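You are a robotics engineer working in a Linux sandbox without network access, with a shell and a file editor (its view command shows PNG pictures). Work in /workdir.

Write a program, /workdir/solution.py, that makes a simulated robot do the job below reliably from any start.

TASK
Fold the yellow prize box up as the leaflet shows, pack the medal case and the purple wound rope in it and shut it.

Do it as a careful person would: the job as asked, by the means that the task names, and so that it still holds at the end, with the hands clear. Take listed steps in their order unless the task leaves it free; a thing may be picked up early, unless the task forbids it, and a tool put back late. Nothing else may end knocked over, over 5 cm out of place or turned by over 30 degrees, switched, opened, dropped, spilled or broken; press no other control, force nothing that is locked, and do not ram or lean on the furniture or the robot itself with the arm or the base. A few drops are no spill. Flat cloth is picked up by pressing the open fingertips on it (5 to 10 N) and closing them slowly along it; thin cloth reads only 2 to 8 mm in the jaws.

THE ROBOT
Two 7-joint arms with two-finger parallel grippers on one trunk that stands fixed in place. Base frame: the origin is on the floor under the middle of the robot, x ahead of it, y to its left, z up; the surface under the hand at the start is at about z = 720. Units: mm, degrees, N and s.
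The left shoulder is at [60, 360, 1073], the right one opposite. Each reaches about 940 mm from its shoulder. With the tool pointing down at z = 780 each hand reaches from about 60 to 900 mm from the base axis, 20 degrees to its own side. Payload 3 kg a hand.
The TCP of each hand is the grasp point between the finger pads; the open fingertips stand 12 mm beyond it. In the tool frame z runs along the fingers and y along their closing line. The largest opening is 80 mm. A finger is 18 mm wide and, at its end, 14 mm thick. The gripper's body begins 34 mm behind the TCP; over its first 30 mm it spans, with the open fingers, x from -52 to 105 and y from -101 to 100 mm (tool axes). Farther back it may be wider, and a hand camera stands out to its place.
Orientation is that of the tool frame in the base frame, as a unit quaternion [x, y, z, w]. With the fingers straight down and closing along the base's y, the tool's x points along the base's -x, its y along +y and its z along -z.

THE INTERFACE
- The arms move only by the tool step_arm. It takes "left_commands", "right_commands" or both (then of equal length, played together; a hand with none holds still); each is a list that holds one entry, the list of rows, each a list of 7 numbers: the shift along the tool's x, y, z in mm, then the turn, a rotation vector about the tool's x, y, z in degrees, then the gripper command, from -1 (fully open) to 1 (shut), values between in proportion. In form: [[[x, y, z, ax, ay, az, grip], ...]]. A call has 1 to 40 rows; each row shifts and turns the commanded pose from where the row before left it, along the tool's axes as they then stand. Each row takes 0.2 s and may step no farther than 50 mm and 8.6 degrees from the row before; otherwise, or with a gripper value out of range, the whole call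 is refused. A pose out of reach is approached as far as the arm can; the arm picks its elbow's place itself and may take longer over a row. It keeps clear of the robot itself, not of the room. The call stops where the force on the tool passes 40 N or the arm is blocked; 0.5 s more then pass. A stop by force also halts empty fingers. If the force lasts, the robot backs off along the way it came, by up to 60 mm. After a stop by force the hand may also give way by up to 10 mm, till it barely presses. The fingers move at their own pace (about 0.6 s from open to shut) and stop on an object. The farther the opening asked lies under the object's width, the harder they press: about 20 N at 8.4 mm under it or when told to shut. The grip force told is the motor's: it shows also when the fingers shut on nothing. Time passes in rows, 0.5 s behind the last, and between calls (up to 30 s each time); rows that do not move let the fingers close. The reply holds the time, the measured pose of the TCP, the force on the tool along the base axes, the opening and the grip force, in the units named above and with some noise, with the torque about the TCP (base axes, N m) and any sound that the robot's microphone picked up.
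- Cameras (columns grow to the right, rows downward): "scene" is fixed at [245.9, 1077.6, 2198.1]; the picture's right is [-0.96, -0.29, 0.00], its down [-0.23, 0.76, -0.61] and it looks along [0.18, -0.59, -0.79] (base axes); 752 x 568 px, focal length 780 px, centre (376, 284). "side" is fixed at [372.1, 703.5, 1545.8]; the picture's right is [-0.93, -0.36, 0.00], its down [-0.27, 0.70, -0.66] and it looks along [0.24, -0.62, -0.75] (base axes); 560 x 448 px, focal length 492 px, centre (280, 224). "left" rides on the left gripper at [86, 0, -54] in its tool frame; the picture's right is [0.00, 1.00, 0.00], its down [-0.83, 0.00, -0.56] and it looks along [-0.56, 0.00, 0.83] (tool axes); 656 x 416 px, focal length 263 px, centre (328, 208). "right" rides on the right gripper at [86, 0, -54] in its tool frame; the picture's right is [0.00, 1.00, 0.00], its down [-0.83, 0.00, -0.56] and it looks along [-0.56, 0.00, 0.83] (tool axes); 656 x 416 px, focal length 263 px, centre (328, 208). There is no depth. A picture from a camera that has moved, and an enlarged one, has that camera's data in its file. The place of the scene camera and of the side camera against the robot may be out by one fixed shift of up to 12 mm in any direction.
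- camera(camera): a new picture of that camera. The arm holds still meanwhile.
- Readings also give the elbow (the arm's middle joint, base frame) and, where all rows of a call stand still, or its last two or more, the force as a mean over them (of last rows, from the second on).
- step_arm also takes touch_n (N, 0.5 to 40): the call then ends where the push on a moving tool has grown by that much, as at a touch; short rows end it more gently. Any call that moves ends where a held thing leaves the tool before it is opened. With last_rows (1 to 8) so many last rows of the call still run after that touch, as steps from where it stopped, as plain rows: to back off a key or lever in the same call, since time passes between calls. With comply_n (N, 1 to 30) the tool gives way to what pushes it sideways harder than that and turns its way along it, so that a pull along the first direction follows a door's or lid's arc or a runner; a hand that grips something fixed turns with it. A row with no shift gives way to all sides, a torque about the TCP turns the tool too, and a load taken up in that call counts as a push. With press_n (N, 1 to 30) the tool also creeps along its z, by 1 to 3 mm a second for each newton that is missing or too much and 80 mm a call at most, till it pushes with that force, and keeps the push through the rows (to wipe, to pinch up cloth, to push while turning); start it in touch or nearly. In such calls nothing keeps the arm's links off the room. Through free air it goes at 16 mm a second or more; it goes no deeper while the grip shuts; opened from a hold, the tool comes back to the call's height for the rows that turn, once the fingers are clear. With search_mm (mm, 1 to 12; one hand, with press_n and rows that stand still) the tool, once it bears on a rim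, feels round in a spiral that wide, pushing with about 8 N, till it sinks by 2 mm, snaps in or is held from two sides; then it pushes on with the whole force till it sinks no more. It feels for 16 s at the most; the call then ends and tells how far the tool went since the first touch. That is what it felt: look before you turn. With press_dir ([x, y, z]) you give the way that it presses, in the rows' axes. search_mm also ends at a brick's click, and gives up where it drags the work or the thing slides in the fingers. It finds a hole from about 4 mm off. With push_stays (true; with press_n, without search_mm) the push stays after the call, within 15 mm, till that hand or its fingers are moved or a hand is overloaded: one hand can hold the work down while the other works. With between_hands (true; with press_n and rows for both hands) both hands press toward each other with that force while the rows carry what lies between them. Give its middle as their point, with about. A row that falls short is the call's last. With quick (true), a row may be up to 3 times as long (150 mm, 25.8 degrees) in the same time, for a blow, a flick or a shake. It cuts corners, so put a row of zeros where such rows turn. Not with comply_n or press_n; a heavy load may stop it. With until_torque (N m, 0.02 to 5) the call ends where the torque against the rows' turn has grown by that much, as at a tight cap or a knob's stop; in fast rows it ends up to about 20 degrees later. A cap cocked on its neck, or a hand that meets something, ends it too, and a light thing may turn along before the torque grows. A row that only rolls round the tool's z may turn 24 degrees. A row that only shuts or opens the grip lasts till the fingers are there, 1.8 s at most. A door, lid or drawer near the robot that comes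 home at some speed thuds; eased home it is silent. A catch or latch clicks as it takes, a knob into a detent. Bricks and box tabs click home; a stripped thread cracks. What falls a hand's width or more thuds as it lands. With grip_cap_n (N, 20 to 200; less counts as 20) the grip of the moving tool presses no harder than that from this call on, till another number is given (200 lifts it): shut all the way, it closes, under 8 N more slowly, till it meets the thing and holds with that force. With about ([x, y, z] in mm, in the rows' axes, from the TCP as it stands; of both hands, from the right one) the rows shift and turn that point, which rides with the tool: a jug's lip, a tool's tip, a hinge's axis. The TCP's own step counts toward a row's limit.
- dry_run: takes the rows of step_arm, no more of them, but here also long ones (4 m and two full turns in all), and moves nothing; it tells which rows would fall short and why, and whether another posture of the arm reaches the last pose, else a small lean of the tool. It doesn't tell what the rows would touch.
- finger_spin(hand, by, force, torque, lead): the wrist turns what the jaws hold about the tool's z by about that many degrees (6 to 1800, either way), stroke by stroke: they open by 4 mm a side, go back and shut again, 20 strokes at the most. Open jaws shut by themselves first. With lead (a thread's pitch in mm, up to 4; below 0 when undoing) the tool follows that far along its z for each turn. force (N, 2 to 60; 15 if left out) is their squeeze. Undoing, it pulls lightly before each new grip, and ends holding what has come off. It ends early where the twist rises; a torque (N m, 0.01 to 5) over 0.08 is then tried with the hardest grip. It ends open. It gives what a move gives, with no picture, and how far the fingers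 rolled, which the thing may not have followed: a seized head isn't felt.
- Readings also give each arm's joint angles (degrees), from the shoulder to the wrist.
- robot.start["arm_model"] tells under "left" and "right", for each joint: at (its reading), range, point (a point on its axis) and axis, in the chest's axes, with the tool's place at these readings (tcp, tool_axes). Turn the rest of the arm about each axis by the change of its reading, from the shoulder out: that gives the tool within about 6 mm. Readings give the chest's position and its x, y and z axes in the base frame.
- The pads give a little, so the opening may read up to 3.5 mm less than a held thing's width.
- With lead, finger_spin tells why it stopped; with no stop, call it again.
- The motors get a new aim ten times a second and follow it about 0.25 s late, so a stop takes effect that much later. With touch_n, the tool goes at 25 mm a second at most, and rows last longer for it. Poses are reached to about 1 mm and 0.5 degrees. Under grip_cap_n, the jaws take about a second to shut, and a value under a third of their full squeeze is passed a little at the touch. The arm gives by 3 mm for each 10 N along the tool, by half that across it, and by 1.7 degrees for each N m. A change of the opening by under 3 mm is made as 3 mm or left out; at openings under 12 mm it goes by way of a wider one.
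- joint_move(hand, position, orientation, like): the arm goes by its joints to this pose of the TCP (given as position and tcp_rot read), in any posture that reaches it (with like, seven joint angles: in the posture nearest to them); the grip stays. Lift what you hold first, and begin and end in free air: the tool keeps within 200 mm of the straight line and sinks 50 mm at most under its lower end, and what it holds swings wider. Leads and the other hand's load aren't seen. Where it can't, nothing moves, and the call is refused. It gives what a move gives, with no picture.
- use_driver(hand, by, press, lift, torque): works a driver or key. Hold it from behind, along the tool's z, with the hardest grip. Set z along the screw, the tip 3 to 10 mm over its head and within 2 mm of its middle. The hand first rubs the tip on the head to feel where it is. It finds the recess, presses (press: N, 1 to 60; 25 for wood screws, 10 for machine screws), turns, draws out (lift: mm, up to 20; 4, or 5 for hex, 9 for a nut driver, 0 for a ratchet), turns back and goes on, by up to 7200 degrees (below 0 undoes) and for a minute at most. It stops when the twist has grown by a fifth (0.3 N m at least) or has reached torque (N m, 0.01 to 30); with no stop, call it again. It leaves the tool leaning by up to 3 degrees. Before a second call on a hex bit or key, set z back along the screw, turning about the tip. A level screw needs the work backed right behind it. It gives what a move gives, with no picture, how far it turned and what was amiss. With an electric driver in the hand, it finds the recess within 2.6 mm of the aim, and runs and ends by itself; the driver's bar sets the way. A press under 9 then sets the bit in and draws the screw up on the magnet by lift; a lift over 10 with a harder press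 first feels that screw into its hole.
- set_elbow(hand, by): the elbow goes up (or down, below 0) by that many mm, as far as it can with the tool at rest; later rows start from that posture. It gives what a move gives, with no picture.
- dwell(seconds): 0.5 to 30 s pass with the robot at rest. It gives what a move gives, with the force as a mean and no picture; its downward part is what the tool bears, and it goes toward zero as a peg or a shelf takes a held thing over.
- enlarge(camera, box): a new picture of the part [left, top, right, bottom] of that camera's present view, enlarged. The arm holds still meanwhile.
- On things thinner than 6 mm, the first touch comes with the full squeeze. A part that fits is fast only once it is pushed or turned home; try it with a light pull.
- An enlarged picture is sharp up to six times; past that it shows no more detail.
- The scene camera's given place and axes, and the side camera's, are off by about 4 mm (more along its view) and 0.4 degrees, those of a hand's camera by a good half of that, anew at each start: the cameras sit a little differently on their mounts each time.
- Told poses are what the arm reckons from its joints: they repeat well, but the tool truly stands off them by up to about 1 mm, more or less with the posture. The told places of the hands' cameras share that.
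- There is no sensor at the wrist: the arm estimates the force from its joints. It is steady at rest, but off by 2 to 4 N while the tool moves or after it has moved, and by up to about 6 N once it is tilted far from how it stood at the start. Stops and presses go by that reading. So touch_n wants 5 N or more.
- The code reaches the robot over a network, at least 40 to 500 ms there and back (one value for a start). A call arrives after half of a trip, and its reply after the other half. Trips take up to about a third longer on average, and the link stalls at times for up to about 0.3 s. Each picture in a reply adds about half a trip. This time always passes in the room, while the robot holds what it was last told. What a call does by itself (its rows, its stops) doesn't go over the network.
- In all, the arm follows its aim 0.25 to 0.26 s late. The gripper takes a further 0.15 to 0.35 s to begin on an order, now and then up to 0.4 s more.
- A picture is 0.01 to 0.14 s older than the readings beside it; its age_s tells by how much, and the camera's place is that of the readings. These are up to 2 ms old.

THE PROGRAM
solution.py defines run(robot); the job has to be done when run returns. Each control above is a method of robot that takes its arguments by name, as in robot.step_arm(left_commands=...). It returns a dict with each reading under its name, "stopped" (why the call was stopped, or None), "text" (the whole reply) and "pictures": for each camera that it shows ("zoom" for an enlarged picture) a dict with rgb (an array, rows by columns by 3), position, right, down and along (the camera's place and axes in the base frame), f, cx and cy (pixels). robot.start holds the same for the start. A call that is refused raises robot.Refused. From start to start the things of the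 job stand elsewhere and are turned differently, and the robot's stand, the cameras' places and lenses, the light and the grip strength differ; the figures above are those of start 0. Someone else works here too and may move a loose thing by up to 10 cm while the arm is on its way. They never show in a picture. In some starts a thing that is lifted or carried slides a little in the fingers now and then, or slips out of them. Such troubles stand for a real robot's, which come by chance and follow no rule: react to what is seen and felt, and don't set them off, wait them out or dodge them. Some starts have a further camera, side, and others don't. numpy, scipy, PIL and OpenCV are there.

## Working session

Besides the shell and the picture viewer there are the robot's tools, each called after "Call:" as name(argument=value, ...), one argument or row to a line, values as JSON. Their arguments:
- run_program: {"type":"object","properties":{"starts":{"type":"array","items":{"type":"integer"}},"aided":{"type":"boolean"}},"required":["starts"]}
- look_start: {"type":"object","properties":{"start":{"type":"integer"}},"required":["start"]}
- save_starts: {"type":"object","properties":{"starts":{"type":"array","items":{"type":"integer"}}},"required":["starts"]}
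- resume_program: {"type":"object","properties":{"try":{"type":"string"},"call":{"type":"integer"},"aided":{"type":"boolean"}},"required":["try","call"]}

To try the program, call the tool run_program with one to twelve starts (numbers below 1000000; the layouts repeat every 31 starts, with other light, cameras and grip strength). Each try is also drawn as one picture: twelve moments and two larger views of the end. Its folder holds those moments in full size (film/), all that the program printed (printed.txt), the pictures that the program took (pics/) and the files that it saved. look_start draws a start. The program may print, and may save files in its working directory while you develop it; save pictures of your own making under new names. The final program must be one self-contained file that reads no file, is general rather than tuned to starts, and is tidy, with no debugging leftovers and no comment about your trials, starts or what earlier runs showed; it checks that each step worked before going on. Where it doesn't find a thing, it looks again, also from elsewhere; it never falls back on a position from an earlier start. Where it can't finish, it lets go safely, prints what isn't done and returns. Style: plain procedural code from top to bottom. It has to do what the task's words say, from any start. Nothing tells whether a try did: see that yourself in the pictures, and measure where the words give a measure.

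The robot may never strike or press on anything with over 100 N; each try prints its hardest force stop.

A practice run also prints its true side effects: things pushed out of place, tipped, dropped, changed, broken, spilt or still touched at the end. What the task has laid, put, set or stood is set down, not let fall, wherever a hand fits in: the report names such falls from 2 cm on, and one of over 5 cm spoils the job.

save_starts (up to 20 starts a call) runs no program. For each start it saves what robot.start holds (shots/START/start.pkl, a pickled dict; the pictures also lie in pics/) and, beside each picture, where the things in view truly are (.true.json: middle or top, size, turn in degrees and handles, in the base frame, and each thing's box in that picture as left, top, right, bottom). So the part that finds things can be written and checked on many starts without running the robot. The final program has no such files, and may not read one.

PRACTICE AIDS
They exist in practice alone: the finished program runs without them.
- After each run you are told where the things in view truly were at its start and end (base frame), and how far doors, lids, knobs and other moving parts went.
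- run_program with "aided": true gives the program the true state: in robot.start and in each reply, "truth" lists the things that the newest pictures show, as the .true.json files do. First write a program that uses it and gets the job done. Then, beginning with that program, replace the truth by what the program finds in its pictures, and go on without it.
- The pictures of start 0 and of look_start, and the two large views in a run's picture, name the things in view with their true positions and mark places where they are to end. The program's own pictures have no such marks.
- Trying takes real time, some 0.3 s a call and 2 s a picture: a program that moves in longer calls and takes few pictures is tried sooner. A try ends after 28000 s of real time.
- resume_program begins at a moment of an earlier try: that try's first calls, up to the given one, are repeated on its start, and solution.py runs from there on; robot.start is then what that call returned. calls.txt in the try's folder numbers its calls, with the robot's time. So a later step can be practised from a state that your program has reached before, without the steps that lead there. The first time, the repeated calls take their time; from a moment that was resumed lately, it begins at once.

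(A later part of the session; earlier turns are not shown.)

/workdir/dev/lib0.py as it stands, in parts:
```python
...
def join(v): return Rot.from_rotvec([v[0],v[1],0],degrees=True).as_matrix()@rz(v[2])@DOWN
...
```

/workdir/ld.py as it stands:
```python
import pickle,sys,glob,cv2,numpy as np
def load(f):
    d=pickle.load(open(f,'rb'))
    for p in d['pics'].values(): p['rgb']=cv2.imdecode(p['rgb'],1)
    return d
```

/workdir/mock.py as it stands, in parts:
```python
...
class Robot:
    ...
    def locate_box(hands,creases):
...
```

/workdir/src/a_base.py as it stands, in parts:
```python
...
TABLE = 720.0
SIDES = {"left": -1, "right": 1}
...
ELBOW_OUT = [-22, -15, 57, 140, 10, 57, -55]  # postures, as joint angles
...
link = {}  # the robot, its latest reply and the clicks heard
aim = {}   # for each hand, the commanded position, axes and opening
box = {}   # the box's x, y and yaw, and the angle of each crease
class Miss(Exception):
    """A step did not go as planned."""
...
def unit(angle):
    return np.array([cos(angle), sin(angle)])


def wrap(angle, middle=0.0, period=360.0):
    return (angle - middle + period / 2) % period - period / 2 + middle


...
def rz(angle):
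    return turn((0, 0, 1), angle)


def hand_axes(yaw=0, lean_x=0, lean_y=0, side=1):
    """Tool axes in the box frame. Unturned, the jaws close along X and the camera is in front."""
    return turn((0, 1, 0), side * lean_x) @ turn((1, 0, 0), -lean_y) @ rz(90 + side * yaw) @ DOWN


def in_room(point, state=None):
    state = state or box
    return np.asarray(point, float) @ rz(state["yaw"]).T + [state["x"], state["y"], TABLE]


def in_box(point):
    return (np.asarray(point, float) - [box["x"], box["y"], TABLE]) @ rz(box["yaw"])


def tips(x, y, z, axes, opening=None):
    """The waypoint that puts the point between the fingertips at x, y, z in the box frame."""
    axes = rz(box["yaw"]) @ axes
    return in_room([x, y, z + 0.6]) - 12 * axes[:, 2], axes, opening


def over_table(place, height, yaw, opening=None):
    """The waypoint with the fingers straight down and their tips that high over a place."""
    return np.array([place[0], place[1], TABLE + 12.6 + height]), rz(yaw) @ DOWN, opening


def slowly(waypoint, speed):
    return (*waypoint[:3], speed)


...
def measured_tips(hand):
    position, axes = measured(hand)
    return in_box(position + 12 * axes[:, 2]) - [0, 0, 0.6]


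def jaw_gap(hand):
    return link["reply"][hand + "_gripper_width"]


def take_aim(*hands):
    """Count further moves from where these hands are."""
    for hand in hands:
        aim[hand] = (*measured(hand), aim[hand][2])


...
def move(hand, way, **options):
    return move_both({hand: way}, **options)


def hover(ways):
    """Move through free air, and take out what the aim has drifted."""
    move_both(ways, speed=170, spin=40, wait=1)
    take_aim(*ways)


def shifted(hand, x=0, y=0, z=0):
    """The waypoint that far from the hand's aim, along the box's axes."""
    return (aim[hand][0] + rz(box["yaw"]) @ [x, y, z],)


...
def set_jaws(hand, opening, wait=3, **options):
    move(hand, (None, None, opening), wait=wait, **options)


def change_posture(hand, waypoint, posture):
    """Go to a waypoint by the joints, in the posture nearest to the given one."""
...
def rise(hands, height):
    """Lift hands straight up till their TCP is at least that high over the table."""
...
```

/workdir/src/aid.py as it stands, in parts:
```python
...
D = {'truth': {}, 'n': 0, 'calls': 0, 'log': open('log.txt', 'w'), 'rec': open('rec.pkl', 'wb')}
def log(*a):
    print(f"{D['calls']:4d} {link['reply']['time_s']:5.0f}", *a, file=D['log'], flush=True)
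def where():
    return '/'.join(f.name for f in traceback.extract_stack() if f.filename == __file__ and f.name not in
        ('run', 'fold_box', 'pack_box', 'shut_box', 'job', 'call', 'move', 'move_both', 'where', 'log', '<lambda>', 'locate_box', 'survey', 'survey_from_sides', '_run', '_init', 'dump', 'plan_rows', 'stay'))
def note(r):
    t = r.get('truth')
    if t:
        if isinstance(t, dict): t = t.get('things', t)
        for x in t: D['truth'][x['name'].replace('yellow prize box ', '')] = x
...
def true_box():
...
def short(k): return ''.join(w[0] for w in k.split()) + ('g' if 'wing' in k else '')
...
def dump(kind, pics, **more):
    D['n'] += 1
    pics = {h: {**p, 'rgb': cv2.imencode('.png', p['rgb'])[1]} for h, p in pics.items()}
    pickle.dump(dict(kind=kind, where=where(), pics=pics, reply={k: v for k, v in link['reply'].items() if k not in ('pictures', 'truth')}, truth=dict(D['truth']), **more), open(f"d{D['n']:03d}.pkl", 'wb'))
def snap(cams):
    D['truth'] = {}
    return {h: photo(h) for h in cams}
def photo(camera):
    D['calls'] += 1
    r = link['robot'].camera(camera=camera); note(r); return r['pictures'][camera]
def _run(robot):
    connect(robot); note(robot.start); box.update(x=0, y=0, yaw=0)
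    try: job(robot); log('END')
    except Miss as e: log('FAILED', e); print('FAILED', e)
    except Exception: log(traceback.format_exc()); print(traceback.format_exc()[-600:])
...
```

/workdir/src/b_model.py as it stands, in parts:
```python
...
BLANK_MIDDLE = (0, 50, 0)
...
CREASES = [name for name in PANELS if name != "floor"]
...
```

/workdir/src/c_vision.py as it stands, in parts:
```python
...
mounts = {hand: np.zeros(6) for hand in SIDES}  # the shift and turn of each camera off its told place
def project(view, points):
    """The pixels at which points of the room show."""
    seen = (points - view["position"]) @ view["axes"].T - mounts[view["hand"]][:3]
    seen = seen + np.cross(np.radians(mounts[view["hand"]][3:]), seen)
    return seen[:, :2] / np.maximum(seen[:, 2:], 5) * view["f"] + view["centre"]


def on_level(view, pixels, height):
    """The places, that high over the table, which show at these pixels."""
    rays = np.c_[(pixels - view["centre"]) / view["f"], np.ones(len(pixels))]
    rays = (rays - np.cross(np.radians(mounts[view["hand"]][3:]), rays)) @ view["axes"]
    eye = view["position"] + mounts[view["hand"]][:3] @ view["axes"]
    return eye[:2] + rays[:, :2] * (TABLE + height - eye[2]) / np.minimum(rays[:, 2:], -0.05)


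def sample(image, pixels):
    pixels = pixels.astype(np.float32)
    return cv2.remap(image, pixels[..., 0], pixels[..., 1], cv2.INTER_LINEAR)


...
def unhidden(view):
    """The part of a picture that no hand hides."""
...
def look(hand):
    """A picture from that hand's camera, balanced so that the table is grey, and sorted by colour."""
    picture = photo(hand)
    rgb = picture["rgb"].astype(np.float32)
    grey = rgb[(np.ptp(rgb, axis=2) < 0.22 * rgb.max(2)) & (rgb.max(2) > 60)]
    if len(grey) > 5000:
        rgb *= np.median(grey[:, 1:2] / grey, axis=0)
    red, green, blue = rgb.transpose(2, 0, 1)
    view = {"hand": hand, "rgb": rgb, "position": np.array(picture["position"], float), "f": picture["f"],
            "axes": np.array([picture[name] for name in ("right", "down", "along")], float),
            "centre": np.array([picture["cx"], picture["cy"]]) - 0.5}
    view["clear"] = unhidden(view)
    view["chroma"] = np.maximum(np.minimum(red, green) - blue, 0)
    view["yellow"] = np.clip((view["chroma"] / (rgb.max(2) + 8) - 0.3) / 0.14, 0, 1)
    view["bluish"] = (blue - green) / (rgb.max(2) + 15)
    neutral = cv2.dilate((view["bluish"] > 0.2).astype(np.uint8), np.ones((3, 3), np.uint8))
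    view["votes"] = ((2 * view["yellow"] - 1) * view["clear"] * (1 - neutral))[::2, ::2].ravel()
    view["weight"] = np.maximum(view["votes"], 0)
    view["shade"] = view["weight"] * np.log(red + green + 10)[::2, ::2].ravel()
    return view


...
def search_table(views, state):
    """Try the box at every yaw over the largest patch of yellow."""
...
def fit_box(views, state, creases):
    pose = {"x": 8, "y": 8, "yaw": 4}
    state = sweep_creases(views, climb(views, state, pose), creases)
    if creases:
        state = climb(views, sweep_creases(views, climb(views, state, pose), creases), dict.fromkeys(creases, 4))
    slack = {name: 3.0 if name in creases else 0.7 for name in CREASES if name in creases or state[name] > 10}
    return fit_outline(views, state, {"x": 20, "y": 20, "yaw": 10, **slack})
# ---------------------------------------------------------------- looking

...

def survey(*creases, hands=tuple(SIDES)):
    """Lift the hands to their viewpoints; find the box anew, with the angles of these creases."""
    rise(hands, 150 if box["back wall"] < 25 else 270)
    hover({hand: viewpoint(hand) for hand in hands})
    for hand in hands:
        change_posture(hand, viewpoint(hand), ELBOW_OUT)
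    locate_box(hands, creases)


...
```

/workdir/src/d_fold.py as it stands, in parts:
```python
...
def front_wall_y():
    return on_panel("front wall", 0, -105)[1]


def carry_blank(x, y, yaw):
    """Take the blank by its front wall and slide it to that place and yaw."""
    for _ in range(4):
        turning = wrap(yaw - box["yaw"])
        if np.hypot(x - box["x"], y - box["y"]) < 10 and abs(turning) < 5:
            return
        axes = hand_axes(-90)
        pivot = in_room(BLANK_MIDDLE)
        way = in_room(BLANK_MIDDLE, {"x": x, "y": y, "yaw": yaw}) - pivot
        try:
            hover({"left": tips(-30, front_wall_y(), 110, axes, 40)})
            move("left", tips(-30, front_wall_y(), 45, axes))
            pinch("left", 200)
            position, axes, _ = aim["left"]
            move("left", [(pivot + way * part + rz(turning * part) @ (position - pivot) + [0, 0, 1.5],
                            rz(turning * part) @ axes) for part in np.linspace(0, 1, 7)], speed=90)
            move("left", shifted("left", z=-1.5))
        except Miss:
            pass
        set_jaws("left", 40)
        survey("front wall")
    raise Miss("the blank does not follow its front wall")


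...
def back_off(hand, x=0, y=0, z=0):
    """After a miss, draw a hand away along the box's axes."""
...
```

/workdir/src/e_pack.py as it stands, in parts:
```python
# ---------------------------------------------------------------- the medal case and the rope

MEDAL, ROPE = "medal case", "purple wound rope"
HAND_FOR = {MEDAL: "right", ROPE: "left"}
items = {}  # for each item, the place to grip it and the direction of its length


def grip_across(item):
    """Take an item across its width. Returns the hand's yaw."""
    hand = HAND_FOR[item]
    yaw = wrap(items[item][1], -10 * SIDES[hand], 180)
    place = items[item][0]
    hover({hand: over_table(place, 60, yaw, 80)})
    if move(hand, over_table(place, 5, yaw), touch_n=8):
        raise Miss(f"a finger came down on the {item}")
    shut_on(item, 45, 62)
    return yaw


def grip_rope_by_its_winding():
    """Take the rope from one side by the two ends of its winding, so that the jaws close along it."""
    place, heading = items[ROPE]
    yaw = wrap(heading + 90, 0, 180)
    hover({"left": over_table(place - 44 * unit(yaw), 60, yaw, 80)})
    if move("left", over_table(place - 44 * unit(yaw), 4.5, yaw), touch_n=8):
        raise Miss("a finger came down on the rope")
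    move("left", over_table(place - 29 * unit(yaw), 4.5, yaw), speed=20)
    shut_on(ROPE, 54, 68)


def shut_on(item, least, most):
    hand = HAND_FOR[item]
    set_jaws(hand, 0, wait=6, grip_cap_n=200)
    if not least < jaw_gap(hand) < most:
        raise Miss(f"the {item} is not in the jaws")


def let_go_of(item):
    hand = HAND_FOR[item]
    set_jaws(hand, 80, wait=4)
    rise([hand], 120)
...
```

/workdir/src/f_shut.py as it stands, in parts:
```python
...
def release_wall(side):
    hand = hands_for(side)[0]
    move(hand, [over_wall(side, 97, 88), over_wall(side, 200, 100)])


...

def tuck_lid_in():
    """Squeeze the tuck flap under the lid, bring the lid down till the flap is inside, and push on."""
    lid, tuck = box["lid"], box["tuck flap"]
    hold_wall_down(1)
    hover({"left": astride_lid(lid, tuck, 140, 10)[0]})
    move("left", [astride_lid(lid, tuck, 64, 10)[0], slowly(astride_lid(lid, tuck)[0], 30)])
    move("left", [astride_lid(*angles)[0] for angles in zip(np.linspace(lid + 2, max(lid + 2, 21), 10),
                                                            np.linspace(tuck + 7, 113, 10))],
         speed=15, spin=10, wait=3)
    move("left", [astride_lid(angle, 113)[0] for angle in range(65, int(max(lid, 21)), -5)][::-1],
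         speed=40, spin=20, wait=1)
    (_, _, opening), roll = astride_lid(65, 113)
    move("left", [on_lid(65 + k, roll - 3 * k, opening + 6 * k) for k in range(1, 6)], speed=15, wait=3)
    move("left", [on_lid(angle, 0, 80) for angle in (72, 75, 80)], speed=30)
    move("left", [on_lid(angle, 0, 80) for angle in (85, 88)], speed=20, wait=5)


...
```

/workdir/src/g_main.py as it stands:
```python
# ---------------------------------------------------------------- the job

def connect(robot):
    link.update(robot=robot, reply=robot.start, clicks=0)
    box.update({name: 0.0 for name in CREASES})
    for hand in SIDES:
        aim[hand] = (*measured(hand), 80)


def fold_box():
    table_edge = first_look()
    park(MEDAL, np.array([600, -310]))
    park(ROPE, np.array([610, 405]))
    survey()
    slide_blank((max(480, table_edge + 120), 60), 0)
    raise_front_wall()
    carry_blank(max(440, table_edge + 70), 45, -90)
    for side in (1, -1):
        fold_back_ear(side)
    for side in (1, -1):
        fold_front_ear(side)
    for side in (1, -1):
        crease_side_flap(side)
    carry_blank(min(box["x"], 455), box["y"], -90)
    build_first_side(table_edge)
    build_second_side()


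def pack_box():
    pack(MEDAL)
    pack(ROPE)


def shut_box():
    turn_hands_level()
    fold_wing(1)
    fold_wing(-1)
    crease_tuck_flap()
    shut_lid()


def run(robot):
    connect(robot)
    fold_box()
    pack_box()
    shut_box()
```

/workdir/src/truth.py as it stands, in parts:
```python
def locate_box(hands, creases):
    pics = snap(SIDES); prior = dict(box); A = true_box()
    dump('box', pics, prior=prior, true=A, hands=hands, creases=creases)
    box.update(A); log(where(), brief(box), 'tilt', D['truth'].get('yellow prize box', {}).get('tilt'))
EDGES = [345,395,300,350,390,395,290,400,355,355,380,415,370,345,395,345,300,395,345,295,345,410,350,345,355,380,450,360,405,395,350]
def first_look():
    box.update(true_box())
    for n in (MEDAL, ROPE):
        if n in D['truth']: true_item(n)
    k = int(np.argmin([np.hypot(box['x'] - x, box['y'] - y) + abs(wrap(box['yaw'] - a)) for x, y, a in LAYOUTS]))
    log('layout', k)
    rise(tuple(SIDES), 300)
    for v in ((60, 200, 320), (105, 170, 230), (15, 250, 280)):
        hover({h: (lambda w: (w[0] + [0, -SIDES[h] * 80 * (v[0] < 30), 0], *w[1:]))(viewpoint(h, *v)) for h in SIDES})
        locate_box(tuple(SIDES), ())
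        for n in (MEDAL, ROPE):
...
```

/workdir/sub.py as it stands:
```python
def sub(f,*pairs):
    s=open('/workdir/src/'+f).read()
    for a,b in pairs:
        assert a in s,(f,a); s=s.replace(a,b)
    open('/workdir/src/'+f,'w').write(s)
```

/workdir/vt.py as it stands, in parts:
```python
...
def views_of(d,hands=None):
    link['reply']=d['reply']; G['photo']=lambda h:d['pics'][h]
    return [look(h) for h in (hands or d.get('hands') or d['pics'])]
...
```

View /tmp/o2.png

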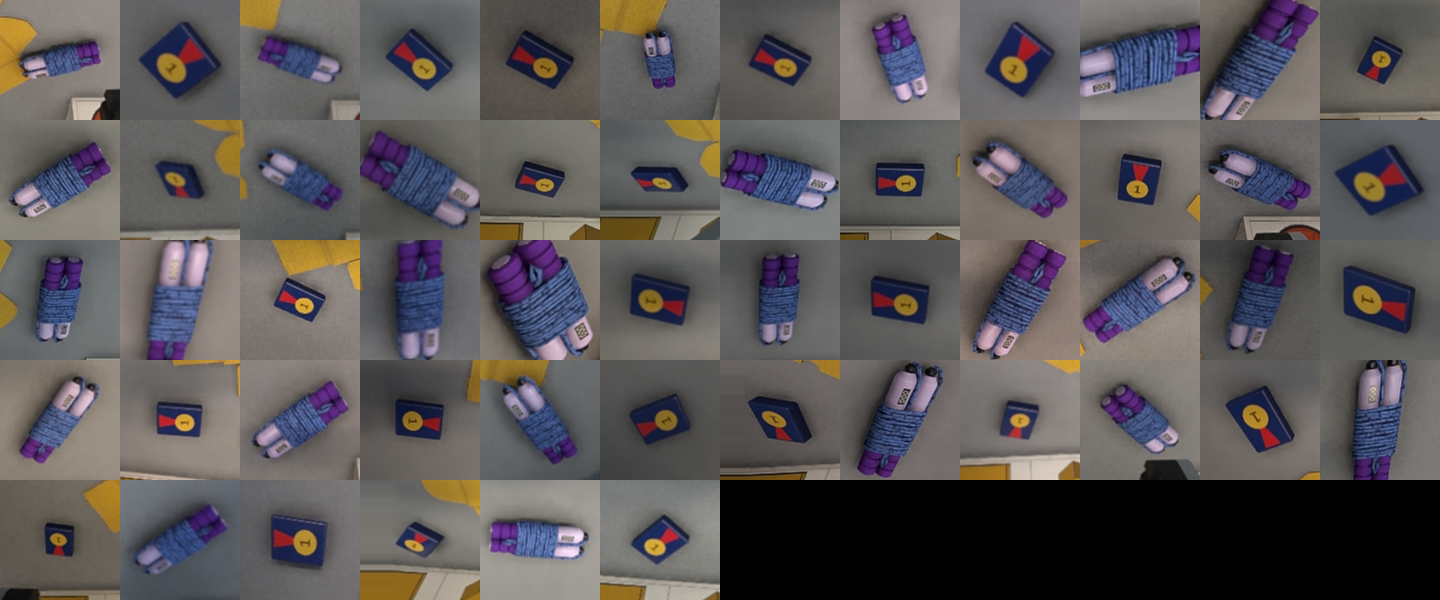

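```bash
cd /workdir && python3 - <<'E'
from sub import sub
sub('c_vision.py',
('''    rgb = picture["rgb"].astype(np.float32)
    grey = rgb[(np.ptp(rgb, axis=2) < 0.22 * rgb.max(2)) & (rgb.max(2) > 60)]
    if len(grey) > 5000:
        rgb *= np.median(grey[:, 1:2] / grey, axis=0)
    red, green, blue = rgb.transpose(2, 0, 1)
    view = {"hand": hand, "rgb": rgb, "position": np.array(picture["position"], float), "f": picture["f"],
            "axes": np.array([picture[name] for name in ("right", "down", "along")], float),
            "centre": np.array([picture["cx"], picture["cy"]]) - 0.5}
    view["clear"] = unhidden(view)
''','''    rgb = picture["rgb"].astype(np.float32)
    view = {"hand": hand, "rgb": rgb, "position": np.array(picture["position"], float), "f": picture["f"],
            "axes": np.array([picture[name] for name in ("right", "down", "along")], float),
            "centre": np.array([picture["cx"], picture["cy"]]) - 0.5}
    view["clear"] = unhidden(view)
    table = project(view, table_grid(np.arange(440, 710, 8), np.arange(-400, 470, 8)))[None]
    grey = sample(rgb, table)[sample(view["clear"], table) == 1]
    grey = grey[np.ptp(grey, axis=1) < 0.35 * grey.max(1)]
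    if len(grey) > 50:
        rgb *= np.median(grey[:, 1:2] / grey, axis=0)
    red, green, blue = rgb.transpose(2, 0, 1)
'''),
('''def sample(image''','''def table_grid(xs, ys):
    return np.array([(x, y, TABLE) for x in xs for y in ys])


def sample(image'''),
('''def survey(*creases''','''def locate_box(hands, creases):
    """Find the box from where the hands are. Returns the views, or None if it isn't made out."""
    views = [look(hand) for hand in hands]
    state, share = fit_box(views, box, creases)
    if share < 0.8:
        state, share = max((state, share), fit_box(views, search_table(views, box), creases), key=lambda fit: fit[1])
    if share < 0.7:
        state, share = fit_box(views, state, [name for name in CREASES if name in creases or box[name] != 90])
    if share < 0.6:
        return None
    box.update(state)
    return views


def survey(*creases'''))
E
cat > /tmp/it.py <<'E'

def spot(view, item, lift=0):
    """Where a picture shows an item that lies that high: its place to grip, and its heading."""
    red, green, blue = cv2.blur(view["rgb"], (3, 3)).transpose(2, 0, 1)
    coloured = (cv2.blur(view["bluish"], (3, 3)) > 0.22) & (view["clear"] > 0)
    purple = coloured & (red - green > 0.15 * blue + 3)
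    count, patch = cv2.connectedComponents(cv2.morphologyEx(coloured.astype(np.uint8), cv2.MORPH_CLOSE, np.ones((5, 5))))
    for number in 1 + np.argsort(-np.bincount(patch.ravel())[1:])[:12]:
        pixels = np.argwhere((patch == number) & coloured)
        if len(pixels) < 60:
            break
        places = on_level(view, pixels[:, ::-1], lift + (14 if item == MEDAL else 22))
        handle = purple[tuple(pixels.T)]
        middle, sides, heading = cv2.minAreaRect(places.astype(np.float32))
        if item == MEDAL and handle.mean() < 0.12 and 40 < min(sides) < 72 and 60 < max(sides) < 95:
            return np.array(middle), heading + 90 * (sides[1] > sides[0]), sides
        if item == ROPE and 0.12 < handle.mean() < 0.7 and 40 < min(sides) < 85 and 90 < max(sides) < 180:
            winding = np.median(places[~handle], axis=0)
            for _ in range(3):
                winding = places[~handle & (np.linalg.norm(places - winding, axis=1) < 42)].mean(0)
            way = winding - places[handle].mean(0)
            return winding, np.degrees(np.arctan2(way[1], way[0])), sides
    return None
E
cat > v4.py <<'E'
from vt import *
import json,pickle
exec(open('/tmp/it.py').read())
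for s in range(31):
    S=pickle.load(open(f'shots/{s}/start.pkl','rb')); out=f'{s:2d}'
    for h in ('left','right'):
        t=json.load(open(glob.glob(f'shots/{s}/pics/*{h}.true.json')[0])); t=t if isinstance(t,list) else t['things']
        t={x['name']:x for x in t}
        v=views_of({'reply':S,'pics':S['pictures']},[h])[0]
        for n in (MEDAL,ROPE):
            r=spot(v,n); x=t.get(n)
            if r is None:
                if x and 'box' in x and x['box'][0]>2 and x['box'][1]>2 and x['box'][2]<654 and x['box'][3]<280: out+=f" | {h[0]} {n[:3]} MISSED {x['box']}"
                continue
            if not x: out+=f" | {h[0]} {n[:3]} FALSE {r}"; continue
            d=(r[0]-x['centre'][:2])@rz(x['yaw']+90)[:2,:2]; e=v['position']-x['centre']
            out+=f" | {h[0]} {n[:3]} {d[0]:5.1f} {d[1]:5.1f} {wrap(r[1]-x['yaw']-90,0,180 if n==MEDAL else 360):5.1f} {min(r[2]):.0f}x{max(r[2]):.0f} ob{np.degrees(np.arctan2(np.hypot(*e[:2]),e[2])):.0f}"
    print(out)
E
python3 v4.py
```

```text
 0 | l pur  -5.5  -5.6   1.5 66x139 ob45 | r med  -0.4   2.9  -0.2 51x74 ob29
 1 | l pur  -7.5   3.0  -1.9 61x118 ob40 | r med   1.7  -2.2   0.2 57x70 ob30
 2 | l pur  -4.3  -4.4  -6.4 54x145 ob13 | r med   2.4   0.8  -0.9 59x70 ob34
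 3 | l med -16.8 -14.2  88.8 71x74 ob61 | l pur  -9.9  -5.3   0.2 53x153 ob45 | r med  -0.1  -2.9   0.1 58x69 ob37
 4 | l pur  -2.4   0.6  -0.2 55x147 ob35 | r med   0.1   0.7  -0.4 52x73 ob24
 5 | l pur  -6.1  -2.4   1.1 57x149 ob30 | r med  -4.0   0.6   0.1 57x70 ob31
 6 | l pur  -6.5   0.7  -1.4 55x127 ob17
 7 | l pur  -4.9   0.9   1.1 61x145 ob34 | r med  -2.4   0.1  -0.5 51x74 ob29
 8 | l pur  -6.3  -3.2   1.2 56x143 ob25
 9 | l med   0.7   5.9   0.2 61x78 ob55 | l pur -11.6  -1.7   2.6 58x149 ob33 | r med  -5.1 -28.9   0.6 44x72 ob65
10 | l pur  -6.3  -2.7   0.0 54x142 ob21 | r med  -0.9  -7.8   0.4 60x69 ob46
11 | l med -15.5 -16.6   1.9 60x84 ob62 | l pur  -8.4   4.5  -0.6 54x144 ob36 | r med  -1.1  -6.4   0.4 59x69 ob37
12 | l pur  -9.5  -1.1   0.9 55x153 ob40 | r med   0.0  -0.9  -0.1 52x77 ob36
13 | l pur -12.9  -5.6   1.2 59x157 ob45 | r med   0.7   1.4   0.2 52x77 ob35
14 | l pur  -3.8  -1.7   1.3 55x146 ob39
15 | l pur  -3.8  -1.4  -1.2 55x146 ob16 | r med   1.4  -4.0  -0.7 56x69 ob32 | r pur  -9.8  19.7   9.1 71x101 ob54
16 | l pur  -7.6  -1.2   1.6 55x145 ob21 | r med  -0.5   5.0  -0.9 41x73 ob25
17 | l pur  -4.6   0.3   1.7 58x150 ob41 | r med   0.5   5.7  -0.4 54x69 ob26
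18 | l pur  -3.4   0.4   0.2 54x146 ob32 | r med  -0.3  -3.7  -0.3 56x70 ob31
19 | l pur  -5.9  -0.3   1.3 57x144 ob23 | r med  -0.7  -1.3   0.1 53x71 ob17
20 | l pur  -9.1   5.3  -2.3 57x146 ob31 | r med  -0.3  -1.1   0.0 53x70 ob16
21 | l pur  -6.9  -0.9   1.0 55x144 ob26 | r med   8.2  -0.2   0.1 54x71 ob30
22 | l pur  -4.5   2.9  -1.6 58x148 ob33 | r med   1.2  -4.3  -0.0 55x69 ob27
23 | l pur  -3.8   1.1   0.7 55x144 ob19 | r med   1.1  -1.9  -0.6 54x68 ob20 | r pur  -2.6 -11.0  13.8 78x129 ob59
24 | l pur  -6.0  -4.0   0.7 56x148 ob31 | r med   1.2   0.9   0.2 54x70 ob26
25 | l med  -4.0   1.3  -0.3 67x82 ob58 | l pur  -5.1   5.0  -1.6 59x149 ob35 | r med  -5.2   0.9  -0.6 51x78 ob46
26 | l pur   1.0   2.1  -0.9 55x152 ob47 | r med  -2.6   3.1  -0.0 57x70 ob30 | r pur  -3.4 -15.1  -6.7 47x162 ob64
27 | l pur  -4.5   0.6  -1.4 56x147 ob22
28 | l pur  -5.6  -3.7   1.8 57x144 ob28 | r med  -2.0   0.7  -0.1 52x78 ob44
29 | l pur  -4.4  -6.0   2.5 59x144 ob35 | r med  -1.9   2.3   0.2 53x69 ob10
30 | l med  12.3  -4.9  -0.7 51x90 ob62 | l pur  -1.7   2.8  -1.0 57x144 ob29 | r med   4.2  -0.9   0.6 52x75 ob39
```

```bash
cd /workdir && python3 - <<'E'
import re
s=open('src/c_vision.py').read()
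s=s[:s.index('# ---------------------------------------------------------------- looking')]
s+='''def locate_box(hands, creases):
    """Find the box from where the hands are. Returns the views, or None if it isn't made out."""
    views = [look(hand) for hand in hands]
    state, share = fit_box(views, box, creases)
    if share < 0.8:
        state, share = max((state, share), fit_box(views, search_table(views, box), creases), key=lambda fit: fit[1])
    if share < 0.7:
        state, share = fit_box(views, state, [name for name in CREASES if name in creases or box[name] != 90])
    if share < 0.6:
        return None
    box.update(state)
    return views


# ---------------------------------------------------------------- looking

def viewpoint(hand, yaw=80, distance=200, height=320):
    """A waypoint from which the hand's camera looks down on the box from its own side."""
    side = SIDES[hand]
    middle = np.clip(in_room(BLANK_MIDDLE if box["back wall"] < 45 else (0, 20, 0))[:2], [420, -130], [600, 150])
    place = middle - distance * unit(side * yaw)
    place[1] = middle[1] - side * max(abs(place[1] - middle[1]), 150)
    return over_table(place, height, side * yaw, 80)


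def survey(*creases):
    """Lift the hands to their viewpoints; find the box anew, with the angles of these creases."""
    rise(SIDES, 150 if box["back wall"] < 25 else 270)
    for stand in ((80, 200, 320), (60, 260, 400), (100, 170, 400)):
        hover({hand: viewpoint(hand, *stand) for hand in SIDES})
        for hand in SIDES:
            change_posture(hand, viewpoint(hand, *stand), ELBOW_OUT)
        views = locate_box(SIDES, creases)
        if views:
            return views
    raise Miss("the box is not to be seen")


def survey_from_sides(*creases):
    """The same for hands that are held level."""
    hover({hand: tips(side * 230, -6, max(measured_tips(hand)[2], 130), hand_axes(-90, 86, 0, side), 80)
           for hand, side in SIDES.items()})
    for x, y, z, lean in ((230, -40, 240, 60), (290, -70, 300, 65), (250, 0, 300, 55)):
        hover({hand: tips(side * x, y, z, hand_axes(-90, lean, 0, side)) for hand, side in SIDES.items()})
        if locate_box(SIDES, creases):
            return
    raise Miss("the box is not to be seen")


def find_table_edge(views):
    """The x at which the bright table top begins."""
    xs, ys = np.arange(240, 520, 2), np.arange(-300, 301, 10)
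    steps = []
    for view in views:
        pixels = project(view, table_grid(xs, ys)).reshape(len(xs), len(ys), 2)
        bright = np.log(sample(view["rgb"][..., 2], pixels) + 20)
        usable = sample(view["clear"] * (view["yellow"] < 0.9), pixels) == 1
        steps.append(np.minimum(bright[4:] - bright[:-4], 0.5) * usable[4:] * usable[:-4])
    return float(xs[2 + np.hstack(steps).sum(1).argmax()])


def first_look():
    """Find the blank, use it to true up the cameras, and note the items. Returns the table's edge."""
    rise(SIDES, 300)
    views = survey()
    for stand in ((105, 170, 250), (20, 250, 280), (60, 200, 320)):
        hover({hand: viewpoint(hand, *stand) for hand in SIDES})
        views += [look(hand) for hand in SIDES]
    state, share = fit_outline(views, box, {"x": 20, "y": 20, "yaw": 10}, with_mounts=True)
    if share < 0.8:
        return first_look() if survey() and np.hypot(box["x"] - state["x"], box["y"] - state["y"]) > 5 else None
    box.update(state)
    for item in HAND_FOR:
        note_item(item, views)
    return find_table_edge(views)


'''
s=s.replace('''    rise(SIDES, 300)
    views = survey()
    for stand in ((105, 170, 250), (20, 250, 280), (60, 200, 320)):
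        hover({hand: viewpoint(hand, *stand) for hand in SIDES})
        views += [look(hand) for hand in SIDES]
    state, share = fit_outline(views, box, {"x": 20, "y": 20, "yaw": 10}, with_mounts=True)
    if share < 0.8:
        return first_look() if survey() and np.hypot(box["x"] - state["x"], box["y"] - state["y"]) > 5 else None
    box.update(state)
    for item in HAND_FOR:
        note_item(item, views)
    return find_table_edge(views)
''','''    rise(SIDES, 300)
    for _ in range(3):
        views = survey()
        for stand in ((105, 170, 250), (20, 250, 280), (60, 200, 320)):
            hover({hand: viewpoint(hand, *stand) for hand in SIDES})
            views += [look(hand) for hand in SIDES]
        state, share = fit_outline(views, box, {"x": 20, "y": 20, "yaw": 10}, with_mounts=True)
        if share > 0.85:
            box.update(state)
            for item in HAND_FOR:
                note_item(item, views)
            return find_table_edge(views)
        mounts.update({hand: np.zeros(6) for hand in SIDES})
    raise Miss("the views of the blank do not agree")
''')
open('src/c_vision.py','w').write(s)

open('src/e_pack.py','w').write('''# ---------------------------------------------------------------- the medal case and the rope

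MEDAL, ROPE = "medal case", "purple wound rope"
HAND_FOR = {MEDAL: "right", ROPE: "left"}
PARKING = {MEDAL: np.array([600, -310]), ROPE: np.array([610, 405])}  # clear of where the blank turns
items = {}  # for each item, the place to grip it and the direction of its length


def spot(view, item, lift=0):
    """Where a picture shows an item that lies that high: the place to grip it, and its heading."""
    red, green, blue = cv2.blur(view["rgb"], (3, 3)).transpose(2, 0, 1)
    coloured = (cv2.blur(view["bluish"], (3, 3)) > 0.22) & (view["clear"] > 0)
    purple = coloured & (red - green > 0.15 * blue + 3)
    _, patch = cv2.connectedComponents(cv2.morphologyEx(coloured.astype(np.uint8), cv2.MORPH_CLOSE, np.ones((5, 5))))
    for number in 1 + np.argsort(-np.bincount(patch.ravel())[1:])[:12]:
        pixels = np.argwhere((patch == number) & coloured)
        if len(pixels) < 60:
            break
        places = on_level(view, pixels[:, ::-1], lift + (14 if item == MEDAL else 22))
        handle = purple[tuple(pixels.T)]
        middle, sides, heading = cv2.minAreaRect(places.astype(np.float32))
        if item == MEDAL and handle.mean() < 0.12 and 40 < min(sides) < 72 and 60 < max(sides) < 95:
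            return np.array(middle), heading + 90 * (sides[1] > sides[0])
        if item == ROPE and 0.12 < handle.mean() < 0.7 and 40 < min(sides) < 85 and 90 < max(sides) < 180:
            winding = np.median(places[~handle], axis=0)
            for _ in range(3):
                winding = places[~handle & (np.linalg.norm(places - winding, axis=1) < 42)].mean(0)
            way = winding - places[handle].mean(0)
            return winding, np.degrees(np.arctan2(way[1], way[0]))
    return None


def note_item(item, views):
    """Note an item's place as the nearest of the cameras that show it sees it."""
    seen = [(np.linalg.norm(view["position"][:2] - found[0]), found) for view in views
            if (found := spot(view, item)) and 280 < found[0][0] < 880 and abs(found[0][1]) < 680]
    if seen:
        items[item] = min(seen, key=lambda entry: entry[0])[1]


def find_item(item):
    """Look down on an item from close by; where it isn't there, look the table over from high up."""
    hand = HAND_FOR[item]
    for x, y in ((450, 300), (520, 420), (420, 200), (580, 300), (450, 300), (520, 420)):
        if item not in items:
            rise(SIDES, 270)
            hover({each: over_table((x, -side * y), 400, 0, 80) for each, side in SIDES.items()})
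            note_item(item, [look(each) for each in SIDES])
        if item in items:
            place = items.pop(item)[0]
            by_lid = box["back wall"] > 25 and np.linalg.norm(in_box([*place, TABLE])) < 230
            hover({hand: over_table(place, 250 if by_lid else 150, 0, 80)})
            note_item(item, [look(hand)])
            if item in items and np.linalg.norm(items[item][0] - place) < 35:
                return
    raise Miss(f"the {item} is not to be seen")


def is_packed(item, views):
    """Whether the views show the item lying between the box's walls."""
    for view in views:
        found = spot(view, item, 3 if item == MEDAL else 20)
        if found:
            reach = (28 if item == MEDAL else 62) * unit(found[1])
            ends = in_box([[*found[0] + reach, TABLE], [*found[0] - reach, TABLE]])
            return bool((np.abs(ends[:, :2]) < [93, 54]).all())
    return False


def grip_across(item):
    """Take an item across its width. Returns the hand's yaw."""
    hand = HAND_FOR[item]
    yaw = wrap(items[item][1], -10 * SIDES[hand], 180)
    place = items[item][0]
    hover({hand: over_table(place, 60, yaw, 80)})
    if move(hand, over_table(place, 5, yaw), touch_n=8):
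        raise Miss(f"a finger came down on the {item}")
    shut_on(item, 45, 62)
    return yaw


def grip_rope_by_its_winding():
    """Take the rope from one side by the two ends of its winding, so that the jaws close along it."""
    place, heading = items[ROPE]
    yaw = wrap(heading + 90, 0, 180)
    hover({"left": over_table(place - 44 * unit(yaw), 60, yaw, 80)})
    if move("left", over_table(place - 44 * unit(yaw), 4.5, yaw), touch_n=8):
        raise Miss("a finger came down on the rope")
    move("left", over_table(place - 29 * unit(yaw), 4.5, yaw), speed=20)
    shut_on(ROPE, 54, 68)


def shut_on(item, least, most):
    hand = HAND_FOR[item]
    set_jaws(hand, 0, wait=6, grip_cap_n=200)
    if not least < jaw_gap(hand) < most:
        raise Miss(f"the {item} is not in the jaws")


def holds_item(hand):
    return aim[hand][2] == 0 and jaw_gap(hand) > 30


def put_away(item):
    """Let go of an item; if it is still in the air, set it down beside the box first."""
    hand = HAND_FOR[item]
    take_aim(hand)
    if holds_item(hand) and measured_tips(hand)[2] > 14:
        place = aim[hand][0][:2]
        if box["back wall"] > 45 and abs(measured_tips(hand)[0]) < 260:
            rise([hand], 105)
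            place = PARKING[item]
            move(hand, (np.r_[place, aim[hand][0][2]],))
        move(hand, (np.r_[place, TABLE + 14],), touch_n=5)
    let_go_of(item)


def let_go_of(item):
    hand = HAND_FOR[item]
    set_jaws(hand, 80, wait=4)
    rise([hand], 120)


def park(item):
    """Set an item down out of the way, lengthwise from the robot."""
    hand, goal = HAND_FOR[item], PARKING[item]
    for _ in range(6):
        find_item(item)
        place = items[item][0]
        if place[0] > goal[0] - 25 and (place[1] - goal[1]) * np.sign(goal[1]) > -20:
            return
        try:
            yaw = grip_across(item)
            move(hand, [over_table(place, 22, yaw), over_table(goal, 22, 0)])
            move(hand, slowly(over_table(goal, 2, 0), 12), touch_n=5)
        except Miss:
            pass
        items[item] = (aim[hand][0][:2], 0)
        put_away(item)
    raise Miss(f"the {item} is still in the way")


def pack(item):
    hand = HAND_FOR[item]
    side = SIDES[hand]
    y = -8 if item == MEDAL else -35
    for _ in range(6):
        find_item(item)
        try:
            if item == MEDAL:
                grip_across(item)
            else:
                grip_rope_by_its_winding()
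            move(hand, [shifted(hand, z=18), tips(280 * side, -35, 22, hand_axes()),
                        tips(230 * side, -35, 92, hand_axes()), tips(0, y, 92, hand_axes())])
            move(hand, [tips(0, y, 40, hand_axes()), slowly(tips(0, y, 15, hand_axes()), 10)], touch_n=6)
            if measured_tips(hand)[2] > 36:
                raise Miss(f"the {item} does not go down into the box")
            let_go_of(item)
            move(hand, shifted(hand, y=-30))
        except Miss:
            put_away(item)
        views = survey()
        if is_packed(item, views):
            return
        del items[item]
        note_item(item, views)
    raise Miss(f"the {item} is not in the box")


''')
from sub import sub
sub('g_main.py',('''    park(MEDAL, np.array([600, -310]))
    park(ROPE, np.array([610, 405]))
''','''    park(MEDAL)
    park(ROPE)
'''),('''    box.update({name: 0.0 for name in CREASES})
''','''    box.update({name: 0.0 for name in CREASES}, x=490.0, y=20.0, yaw=-90.0)
'''))
sub('d_fold.py',('''            hover({"left": tips(-30, front_wall_y(), 110, axes, 40)})
''','''            hover({"left": tips(-30, front_wall_y(), 110, axes, 40), "right": over_table((480, -330), 320, 60)})
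'''),
('''            move("left", shifted("left", z=-1.5))
''','''            move("left", shifted("left", z=-1.5))
            box.update(x=x, y=y, yaw=yaw)
'''))
sub('f_shut.py',('''        try:
            tuck_lid_in()
            move("left", shifted("left", z=60))
            box.update({"lid": 87, "tuck flap": 90})
        except Miss:
            set_jaws("left", 80)
        back_off("left", x=-100)
        release_wall(1)
        survey_from_sides("lid", "tuck flap")
        if box["lid"] > 75:
''','''        if box["lid"] < 75:
            try:
                tuck_lid_in()
                move("left", shifted("left", z=60))
                box.update({"lid": 87, "tuck flap": 90})
            except Miss:
                set_jaws("left", 80)
            back_off("left", x=-100)
            release_wall(1)
            survey_from_sides("lid", "tuck flap")
        if box["lid"] >= 75:
'''))
sub('aid.py',("    connect(robot); note(robot.start); box.update(x=0, y=0, yaw=0)\n","    connect(robot); note(robot.start)\n"),
("""def snap(cams):
    D['truth'] = {}
    return {h: photo(h) for h in cams}
def photo(camera):
    D['calls'] += 1
    r = link['robot'].camera(camera=camera); note(r); return r['pictures'][camera]
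""","""def snap(cams):
    D['truth'] = {}
    return {h: photo(h) for h in cams}
def photo(camera):
    D['calls'] += 1
    r = link['robot'].camera(camera=camera); note(r); D['pics'][camera] = r['pictures'][camera]; return r['pictures'][camera]
D['pics'] = {}
"""))
open('src/cmp.py','w').write('''
# ======== comparison overlay: logs what the vision finds against the truth, which steers nothing
def versus(A, T):
    return f"err({A['x']-T['x']:.1f},{A['y']-T['y']:.1f},{wrap(A['yaw']-T['yaw']):.1f}) " + ' '.join(f"{short(k)}!{T[k]:.0f}" for k in CREASES if abs(A[k] - T[k]) > 5)
_fit_outline = fit_outline
def fit_outline(views, state, slack, with_mounts=False):
    r = _fit_outline(views, state, slack, with_mounts); D['share'] = D.get('share', []) + [round(float(r[1]), 2)]
    if with_mounts: log('mounts', mounts['left'], mounts['right'], round(r[1], 2), versus(r[0], true_box()) if D['truth'] else '')
    return r
_locate_box = locate_box
def locate_box(hands, creases):
    D['truth'] = {}; D['pics'] = {}; D['share'] = []; prior = dict(box)
    r = _locate_box(hands, creases); T = true_box() if D['truth'] else dict(box)
    dump('box', D['pics'], prior=prior, true=T, found=dict(box), hands=tuple(hands), creases=creases, mounts=dict(mounts))
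    ch = ' '.join(f"{short(k)}{box[k]:.0f}" for k in CREASES if k in creases or abs(box[k] - prior[k]) > 3)
    log(f"d{D['n']}", where(), f"({box['x']:.0f},{box['y']:.0f},{box['yaw']:.0f})", ch, *D['share'], versus(box, T) if D['truth'] else '', '' if r else 'LOST')
    return r
_note_item = note_item
def note_item(item, views):
    _note_item(item, views); t = D['truth'].get(item); s = ''
    if len(views) == 1: dump('item', {views[0]['hand']: D['pics'][views[0]['hand']]}, item=item, mounts=dict(mounts))
    if item in items and t:
        s = f"err{(items[item][0] - t['centre'][:2]) @ rz(t['yaw'] + 90)[:2, :2] + [5 * (item == ROPE), 0]} {wrap(items[item][1] - t['yaw'] - 90, 0, 180):.1f} z{t['centre'][2]} tilt{t['tilt']}"
    log(f"d{D['n']}", where(), item[:5], *((items[item][0].round(), round(items[item][1])) if item in items else ('unseen',)), s)
_is_packed = is_packed
def is_packed(item, views):
    r = _is_packed(item, views); t = D['truth'].get(item)
    log('packed', item[:5], r, *((in_box(t['centre']), round(wrap(t['yaw'] + 90 - box['yaw'], 0, 180)), t['tilt']) if t else ()))
    return r
_find_table_edge = find_table_edge
def find_table_edge(views):
    r = _find_table_edge(views); log('edge', r); return r
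''')
E
./b src/aid.py src/cmp.py && cat > lg <<'E'
#!/bin/bash
for d in "$@"; do echo "== $d"; cut -c1-${W:-170} $d/log.txt; done
E
chmod +x lg
```

```text
(no output)
```

Call:
run_program(
  starts=[2,3],
  aided=true,
)

```text
start 2: the program ran to its end; ended at 1007 s after 499 calls; force stops 1, the hardest at 40 N; side effects: none; picture: runs/095_start2/film.png
truly, at the start (base frame, mm): yellow prize box middle [454.0, -64.0, 721.0], turned -101.0 degrees; medal case middle [587.0, -337.0, 728.0], turned 145.0 degrees; yellow prize box inside top [458.0, -65.0, 723.0], turned -101.0 degrees; purple wound rope middle [543.0, 310.0, 736.0], turned -158.0 degrees; yellow prize box right back ear middle [517.0, -203.0, 721.0], turned to 0.0 degrees (shut 90.0, open 0.0); yellow prize box right wall top middle [421.0, -235.0, 721.0], turned to 0.0 degrees (shut 90.0, open 0.0); yellow prize box right outer wall middle [428.0, -199.0, 721.0], turned to -0.0 degrees (shut 90.0, open 0.0); yellow prize box right inner wall middle [414.0, -271.0, 721.0], turned to 0.0 degrees (shut 90.0, open 0.0); yellow prize box right lid wing middle [605.0, -212.0, 721.0], turned to 0.0 degrees (shut 90.0, open 0.0); yellow prize box back wall middle [542.0, -81.0, 721.0], turned to -0.0 degrees (shut 90.0, open 0.0); yellow prize box right front ear middle [344.0, -170.0, 721.0], turned to -0.0 degrees (shut 90.0, open 0.0); yellow prize box lid middle [627.0, -98.0, 721.0], turned to -0.0 degrees (shut 90.0, open 0.0); yellow prize box left inner wall middle [494.0, 142.0, 721.0], turned to 0.0 degrees (shut 90.0, open 0.0); yellow prize box front wall middle [367.0, -48.0, 721.0], turned to 0.0 degrees (shut 90.0, open 0.0); yellow prize box tuck flap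 middle [710.0, -114.0, 721.0], turned to -0.0 degrees (shut 90.0, open 0.0); yellow prize box left wall top middle [487.0, 106.0, 721.0], turned to 0.0 degrees (shut 90.0, open 0.0)
truly, at the end (base frame, mm): yellow prize box middle [536.0, 42.0, 721.0], turned -89.0 degrees; medal case middle [528.0, 42.0, 731.0], turned 91.0 degrees; yellow prize box inside top [540.0, 42.0, 723.0], turned -89.0 degrees; purple wound rope middle [534.0, 36.0, 756.0], turned -179.0 degrees; yellow prize box left wall top middle [534.0, 142.0, 788.0], turned to 91.8 degrees (shut 90.0, open 0.0); yellow prize box right wall top middle [537.0, -58.0, 788.0], turned to 91.5 degrees (shut 90.0, open 0.0); yellow prize box left front ear middle [503.0, 142.0, 754.0], turned to 89.5 degrees (shut 90.0, open 0.0); yellow prize box left outer wall middle [534.0, 146.0, 755.0], turned to 89.6 degrees (shut 90.0, open 0.0); yellow prize box right front ear middle [505.0, -58.0, 754.0], turned to 89.7 degrees (shut 90.0, open 0.0); yellow prize box right outer wall middle [537.0, -61.0, 755.0], turned to 89.6 degrees (shut 90.0, open 0.0); yellow prize box left lid wing middle [536.0, 132.0, 762.0], turned to 95.1 degrees (shut 90.0, open 0.0); yellow prize box right lid wing middle [538.0, -47.0, 762.0], turned to 95.1 degrees (shut 90.0, open 0.0); yellow prize box left inner wall middle [534.0, 139.0, 755.0], turned to 87.6 degrees (shut 90.0, open 0.0); yellow prize box right inner wall middle [537.0, -54.0, 755.0], turned to 87.9 degrees (shut 90.0, open 0.0); yellow prize box left back ear middle [565.0, 143.0, 753.0], turned to 89.5 degrees (shut 90.0, open 0.0); yellow prize box right back ear middle [567.0, -57.0, 753.0], turned to 89.5 degrees (shut 90.0, open 0.0)
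truly, parts that move: yellow prize box right back ear turns from 90 (shut) to 0 (open) degrees: 0 at the start, 0 to 156.8 on the way, 89.5 at the end; yellow prize box right wall top turns from 90 (shut) to 0 (open) degrees: 0 at the start, 0 to 92.6 on the way, 91.5 at the end; yellow prize box right outer wall turns from 90 (shut) to 0 (open) degrees: -0 at the start, -0 to 90.4 on the way, 89.6 at the end; yellow prize box right inner wall turns from 90 (shut) to 0 (open) degrees: 0 at the start, -0.1 to 119.4 on the way, 87.9 at the end; yellow prize box right lid wing turns from 90 (shut) to 0 (open) degrees: 0 at the start, 0 to 171.1 on the way, 95.1 at the end; yellow prize box back wall turns from 90 (shut) to 0 (open) degrees: -0 at the start, -0.1 to 91.1 on the way, 91.1 at the end; yellow prize box right front ear turns from 90 (shut) to 0 (open) degrees: -0 at the start, -44.5 to 161.1 on the way, 89.7 at the end; yellow prize box lid turns from 90 (shut) to 0 (open) degrees: -0 at the start, -2.5 to 91.4 on the way, 91.4 at the end

start 3: the program ran to its end; ended at 631 s after 326 calls; force stops 2, the hardest at 40 N; side effects: prize box right side is still touched; prize box right inner is still touched; prize box right roll is still touched; picture: runs/095_start3/film.png
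truly, at the start (base frame, mm): yellow prize box middle [580.0, 79.0, 721.0], turned 72.0 degrees; medal case middle [727.0, -309.0, 728.0], turned 147.0 degrees; yellow prize box inside top [576.0, 80.0, 723.0], turned 72.0 degrees; purple wound rope middle [748.0, 313.0, 736.0], turned 99.0 degrees; yellow prize box left inner wall middle [517.0, -121.0, 721.0], turned to 0.0 degrees (shut 90.0, open 0.0); yellow prize box left wall top middle [528.0, -87.0, 721.0], turned to 0.0 degrees (shut 90.0, open 0.0); yellow prize box left front ear middle [626.0, -66.0, 721.0], turned to -0.0 degrees (shut 90.0, open 0.0); yellow prize box left outer wall middle [539.0, -51.0, 721.0], turned to -0.0 degrees (shut 90.0, open 0.0); yellow prize box right lid wing middle [447.0, 244.0, 721.0], turned to 0.0 degrees (shut 90.0, open 0.0); yellow prize box right back ear middle [534.0, 224.0, 721.0], turned to 0.0 degrees (shut 90.0, open 0.0); yellow prize box left back ear middle [459.0, -13.0, 721.0], turned to 0.0 degrees (shut 90.0, open 0.0); yellow prize box lid middle [412.0, 132.0, 721.0], turned to -0.0 degrees (shut 90.0, open 0.0); yellow prize box right wall top middle [633.0, 245.0, 721.0], turned to 0.0 degrees (shut 90.0, open 0.0); yellow prize box right outer wall middle [621.0, 210.0, 721.0], turned to -0.0 degrees (shut 90.0, open 0.0); yellow prize box front wall middle [665.0, 52.0, 721.0], turned to 0.0 degrees (shut 90.0, open 0.0); yellow prize box right inner wall middle [643.0, 280.0, 721.0], turned to 0.0 degrees (shut 90.0, open 0.0)
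truly, at the end (base frame, mm): yellow prize box middle [445.0, 43.0, 721.0], turned -89.0 degrees; medal case middle [727.0, -309.0, 728.0], turned 147.0 degrees; yellow prize box inside top [449.0, 44.0, 723.0], turned -89.0 degrees; purple wound rope middle [605.0, 405.0, 736.0], turned 90.0 degrees; yellow prize box right inner wall middle [447.0, -53.0, 758.0], turned to 109.6 degrees (shut 90.0, open 0.0); yellow prize box right outer wall middle [447.0, -60.0, 755.0], turned to 90.1 degrees (shut 90.0, open 0.0); yellow prize box right front ear middle [414.0, -57.0, 755.0], turned to 89.7 degrees (shut 90.0, open 0.0); yellow prize box right wall top middle [447.0, -56.0, 790.0], turned to 70.5 degrees (shut 90.0, open 0.0); yellow prize box right back ear middle [483.0, -56.0, 757.0], turned to 89.8 degrees (shut 90.0, open 0.0); yellow prize box right lid wing middle [520.0, -72.0, 841.0], turned to 0.2 degrees (shut 90.0, open 0.0); yellow prize box front wall middle [387.0, 42.0, 755.0], turned to 86.3 degrees (shut 90.0, open 0.0); yellow prize box back wall middle [505.0, 45.0, 755.0], turned to 82.0 degrees (shut 90.0, open 0.0); yellow prize box left inner wall middle [441.0, 246.0, 762.0], turned to 0.8 degrees (shut 90.0, open 0.0); yellow prize box left lid wing middle [515.0, 162.0, 841.0], turned to 0.2 degrees (shut 90.0, open 0.0); yellow prize box left wall top middle [441.0, 212.0, 748.0], turned to 0.6 degrees (shut 90.0, open 0.0); yellow prize box lid middle [517.0, 45.0, 841.0], turned to -0.2 degrees (shut 90.0, open 0.0)
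truly, parts that move: yellow prize box left inner wall turns from 90 (shut) to 0 (open) degrees: 0 at the start, 0 to 8 on the way, 0.8 at the end; yellow prize box left wall top turns from 90 (shut) to 0 (open) degrees: 0 at the start, 0 to 8.7 on the way, 0.6 at the end; yellow prize box left front ear turns from 90 (shut) to 0 (open) degrees: -0 at the start, -40.6 to 159.1 on the way, 92.1 at the end; yellow prize box left outer wall turns from 90 (shut) to 0 (open) degrees: -0 at the start, -0 to 54.4 on the way, 22.4 at the end; yellow prize box right lid wing turns from 90 (shut) to 0 (open) degrees: 0 at the start, 0 to 0.3 on the way, 0.2 at the end; yellow prize box right back ear turns from 90 (shut) to 0 (open) degrees: 0 at the start, 0 to 155.6 on the way, 89.8 at the end; yellow prize box left back ear turns from 90 (shut) to 0 (open) degrees: 0 at the start, 0 to 155 on the way, 89.9 at the end; yellow prize box lid turns from 90 (shut) to 0 (open) degrees: -0 at the start, -0.5 to 0.2 on the way, -0.2 at the end
FAILED the tabs of the right wall do not click
```

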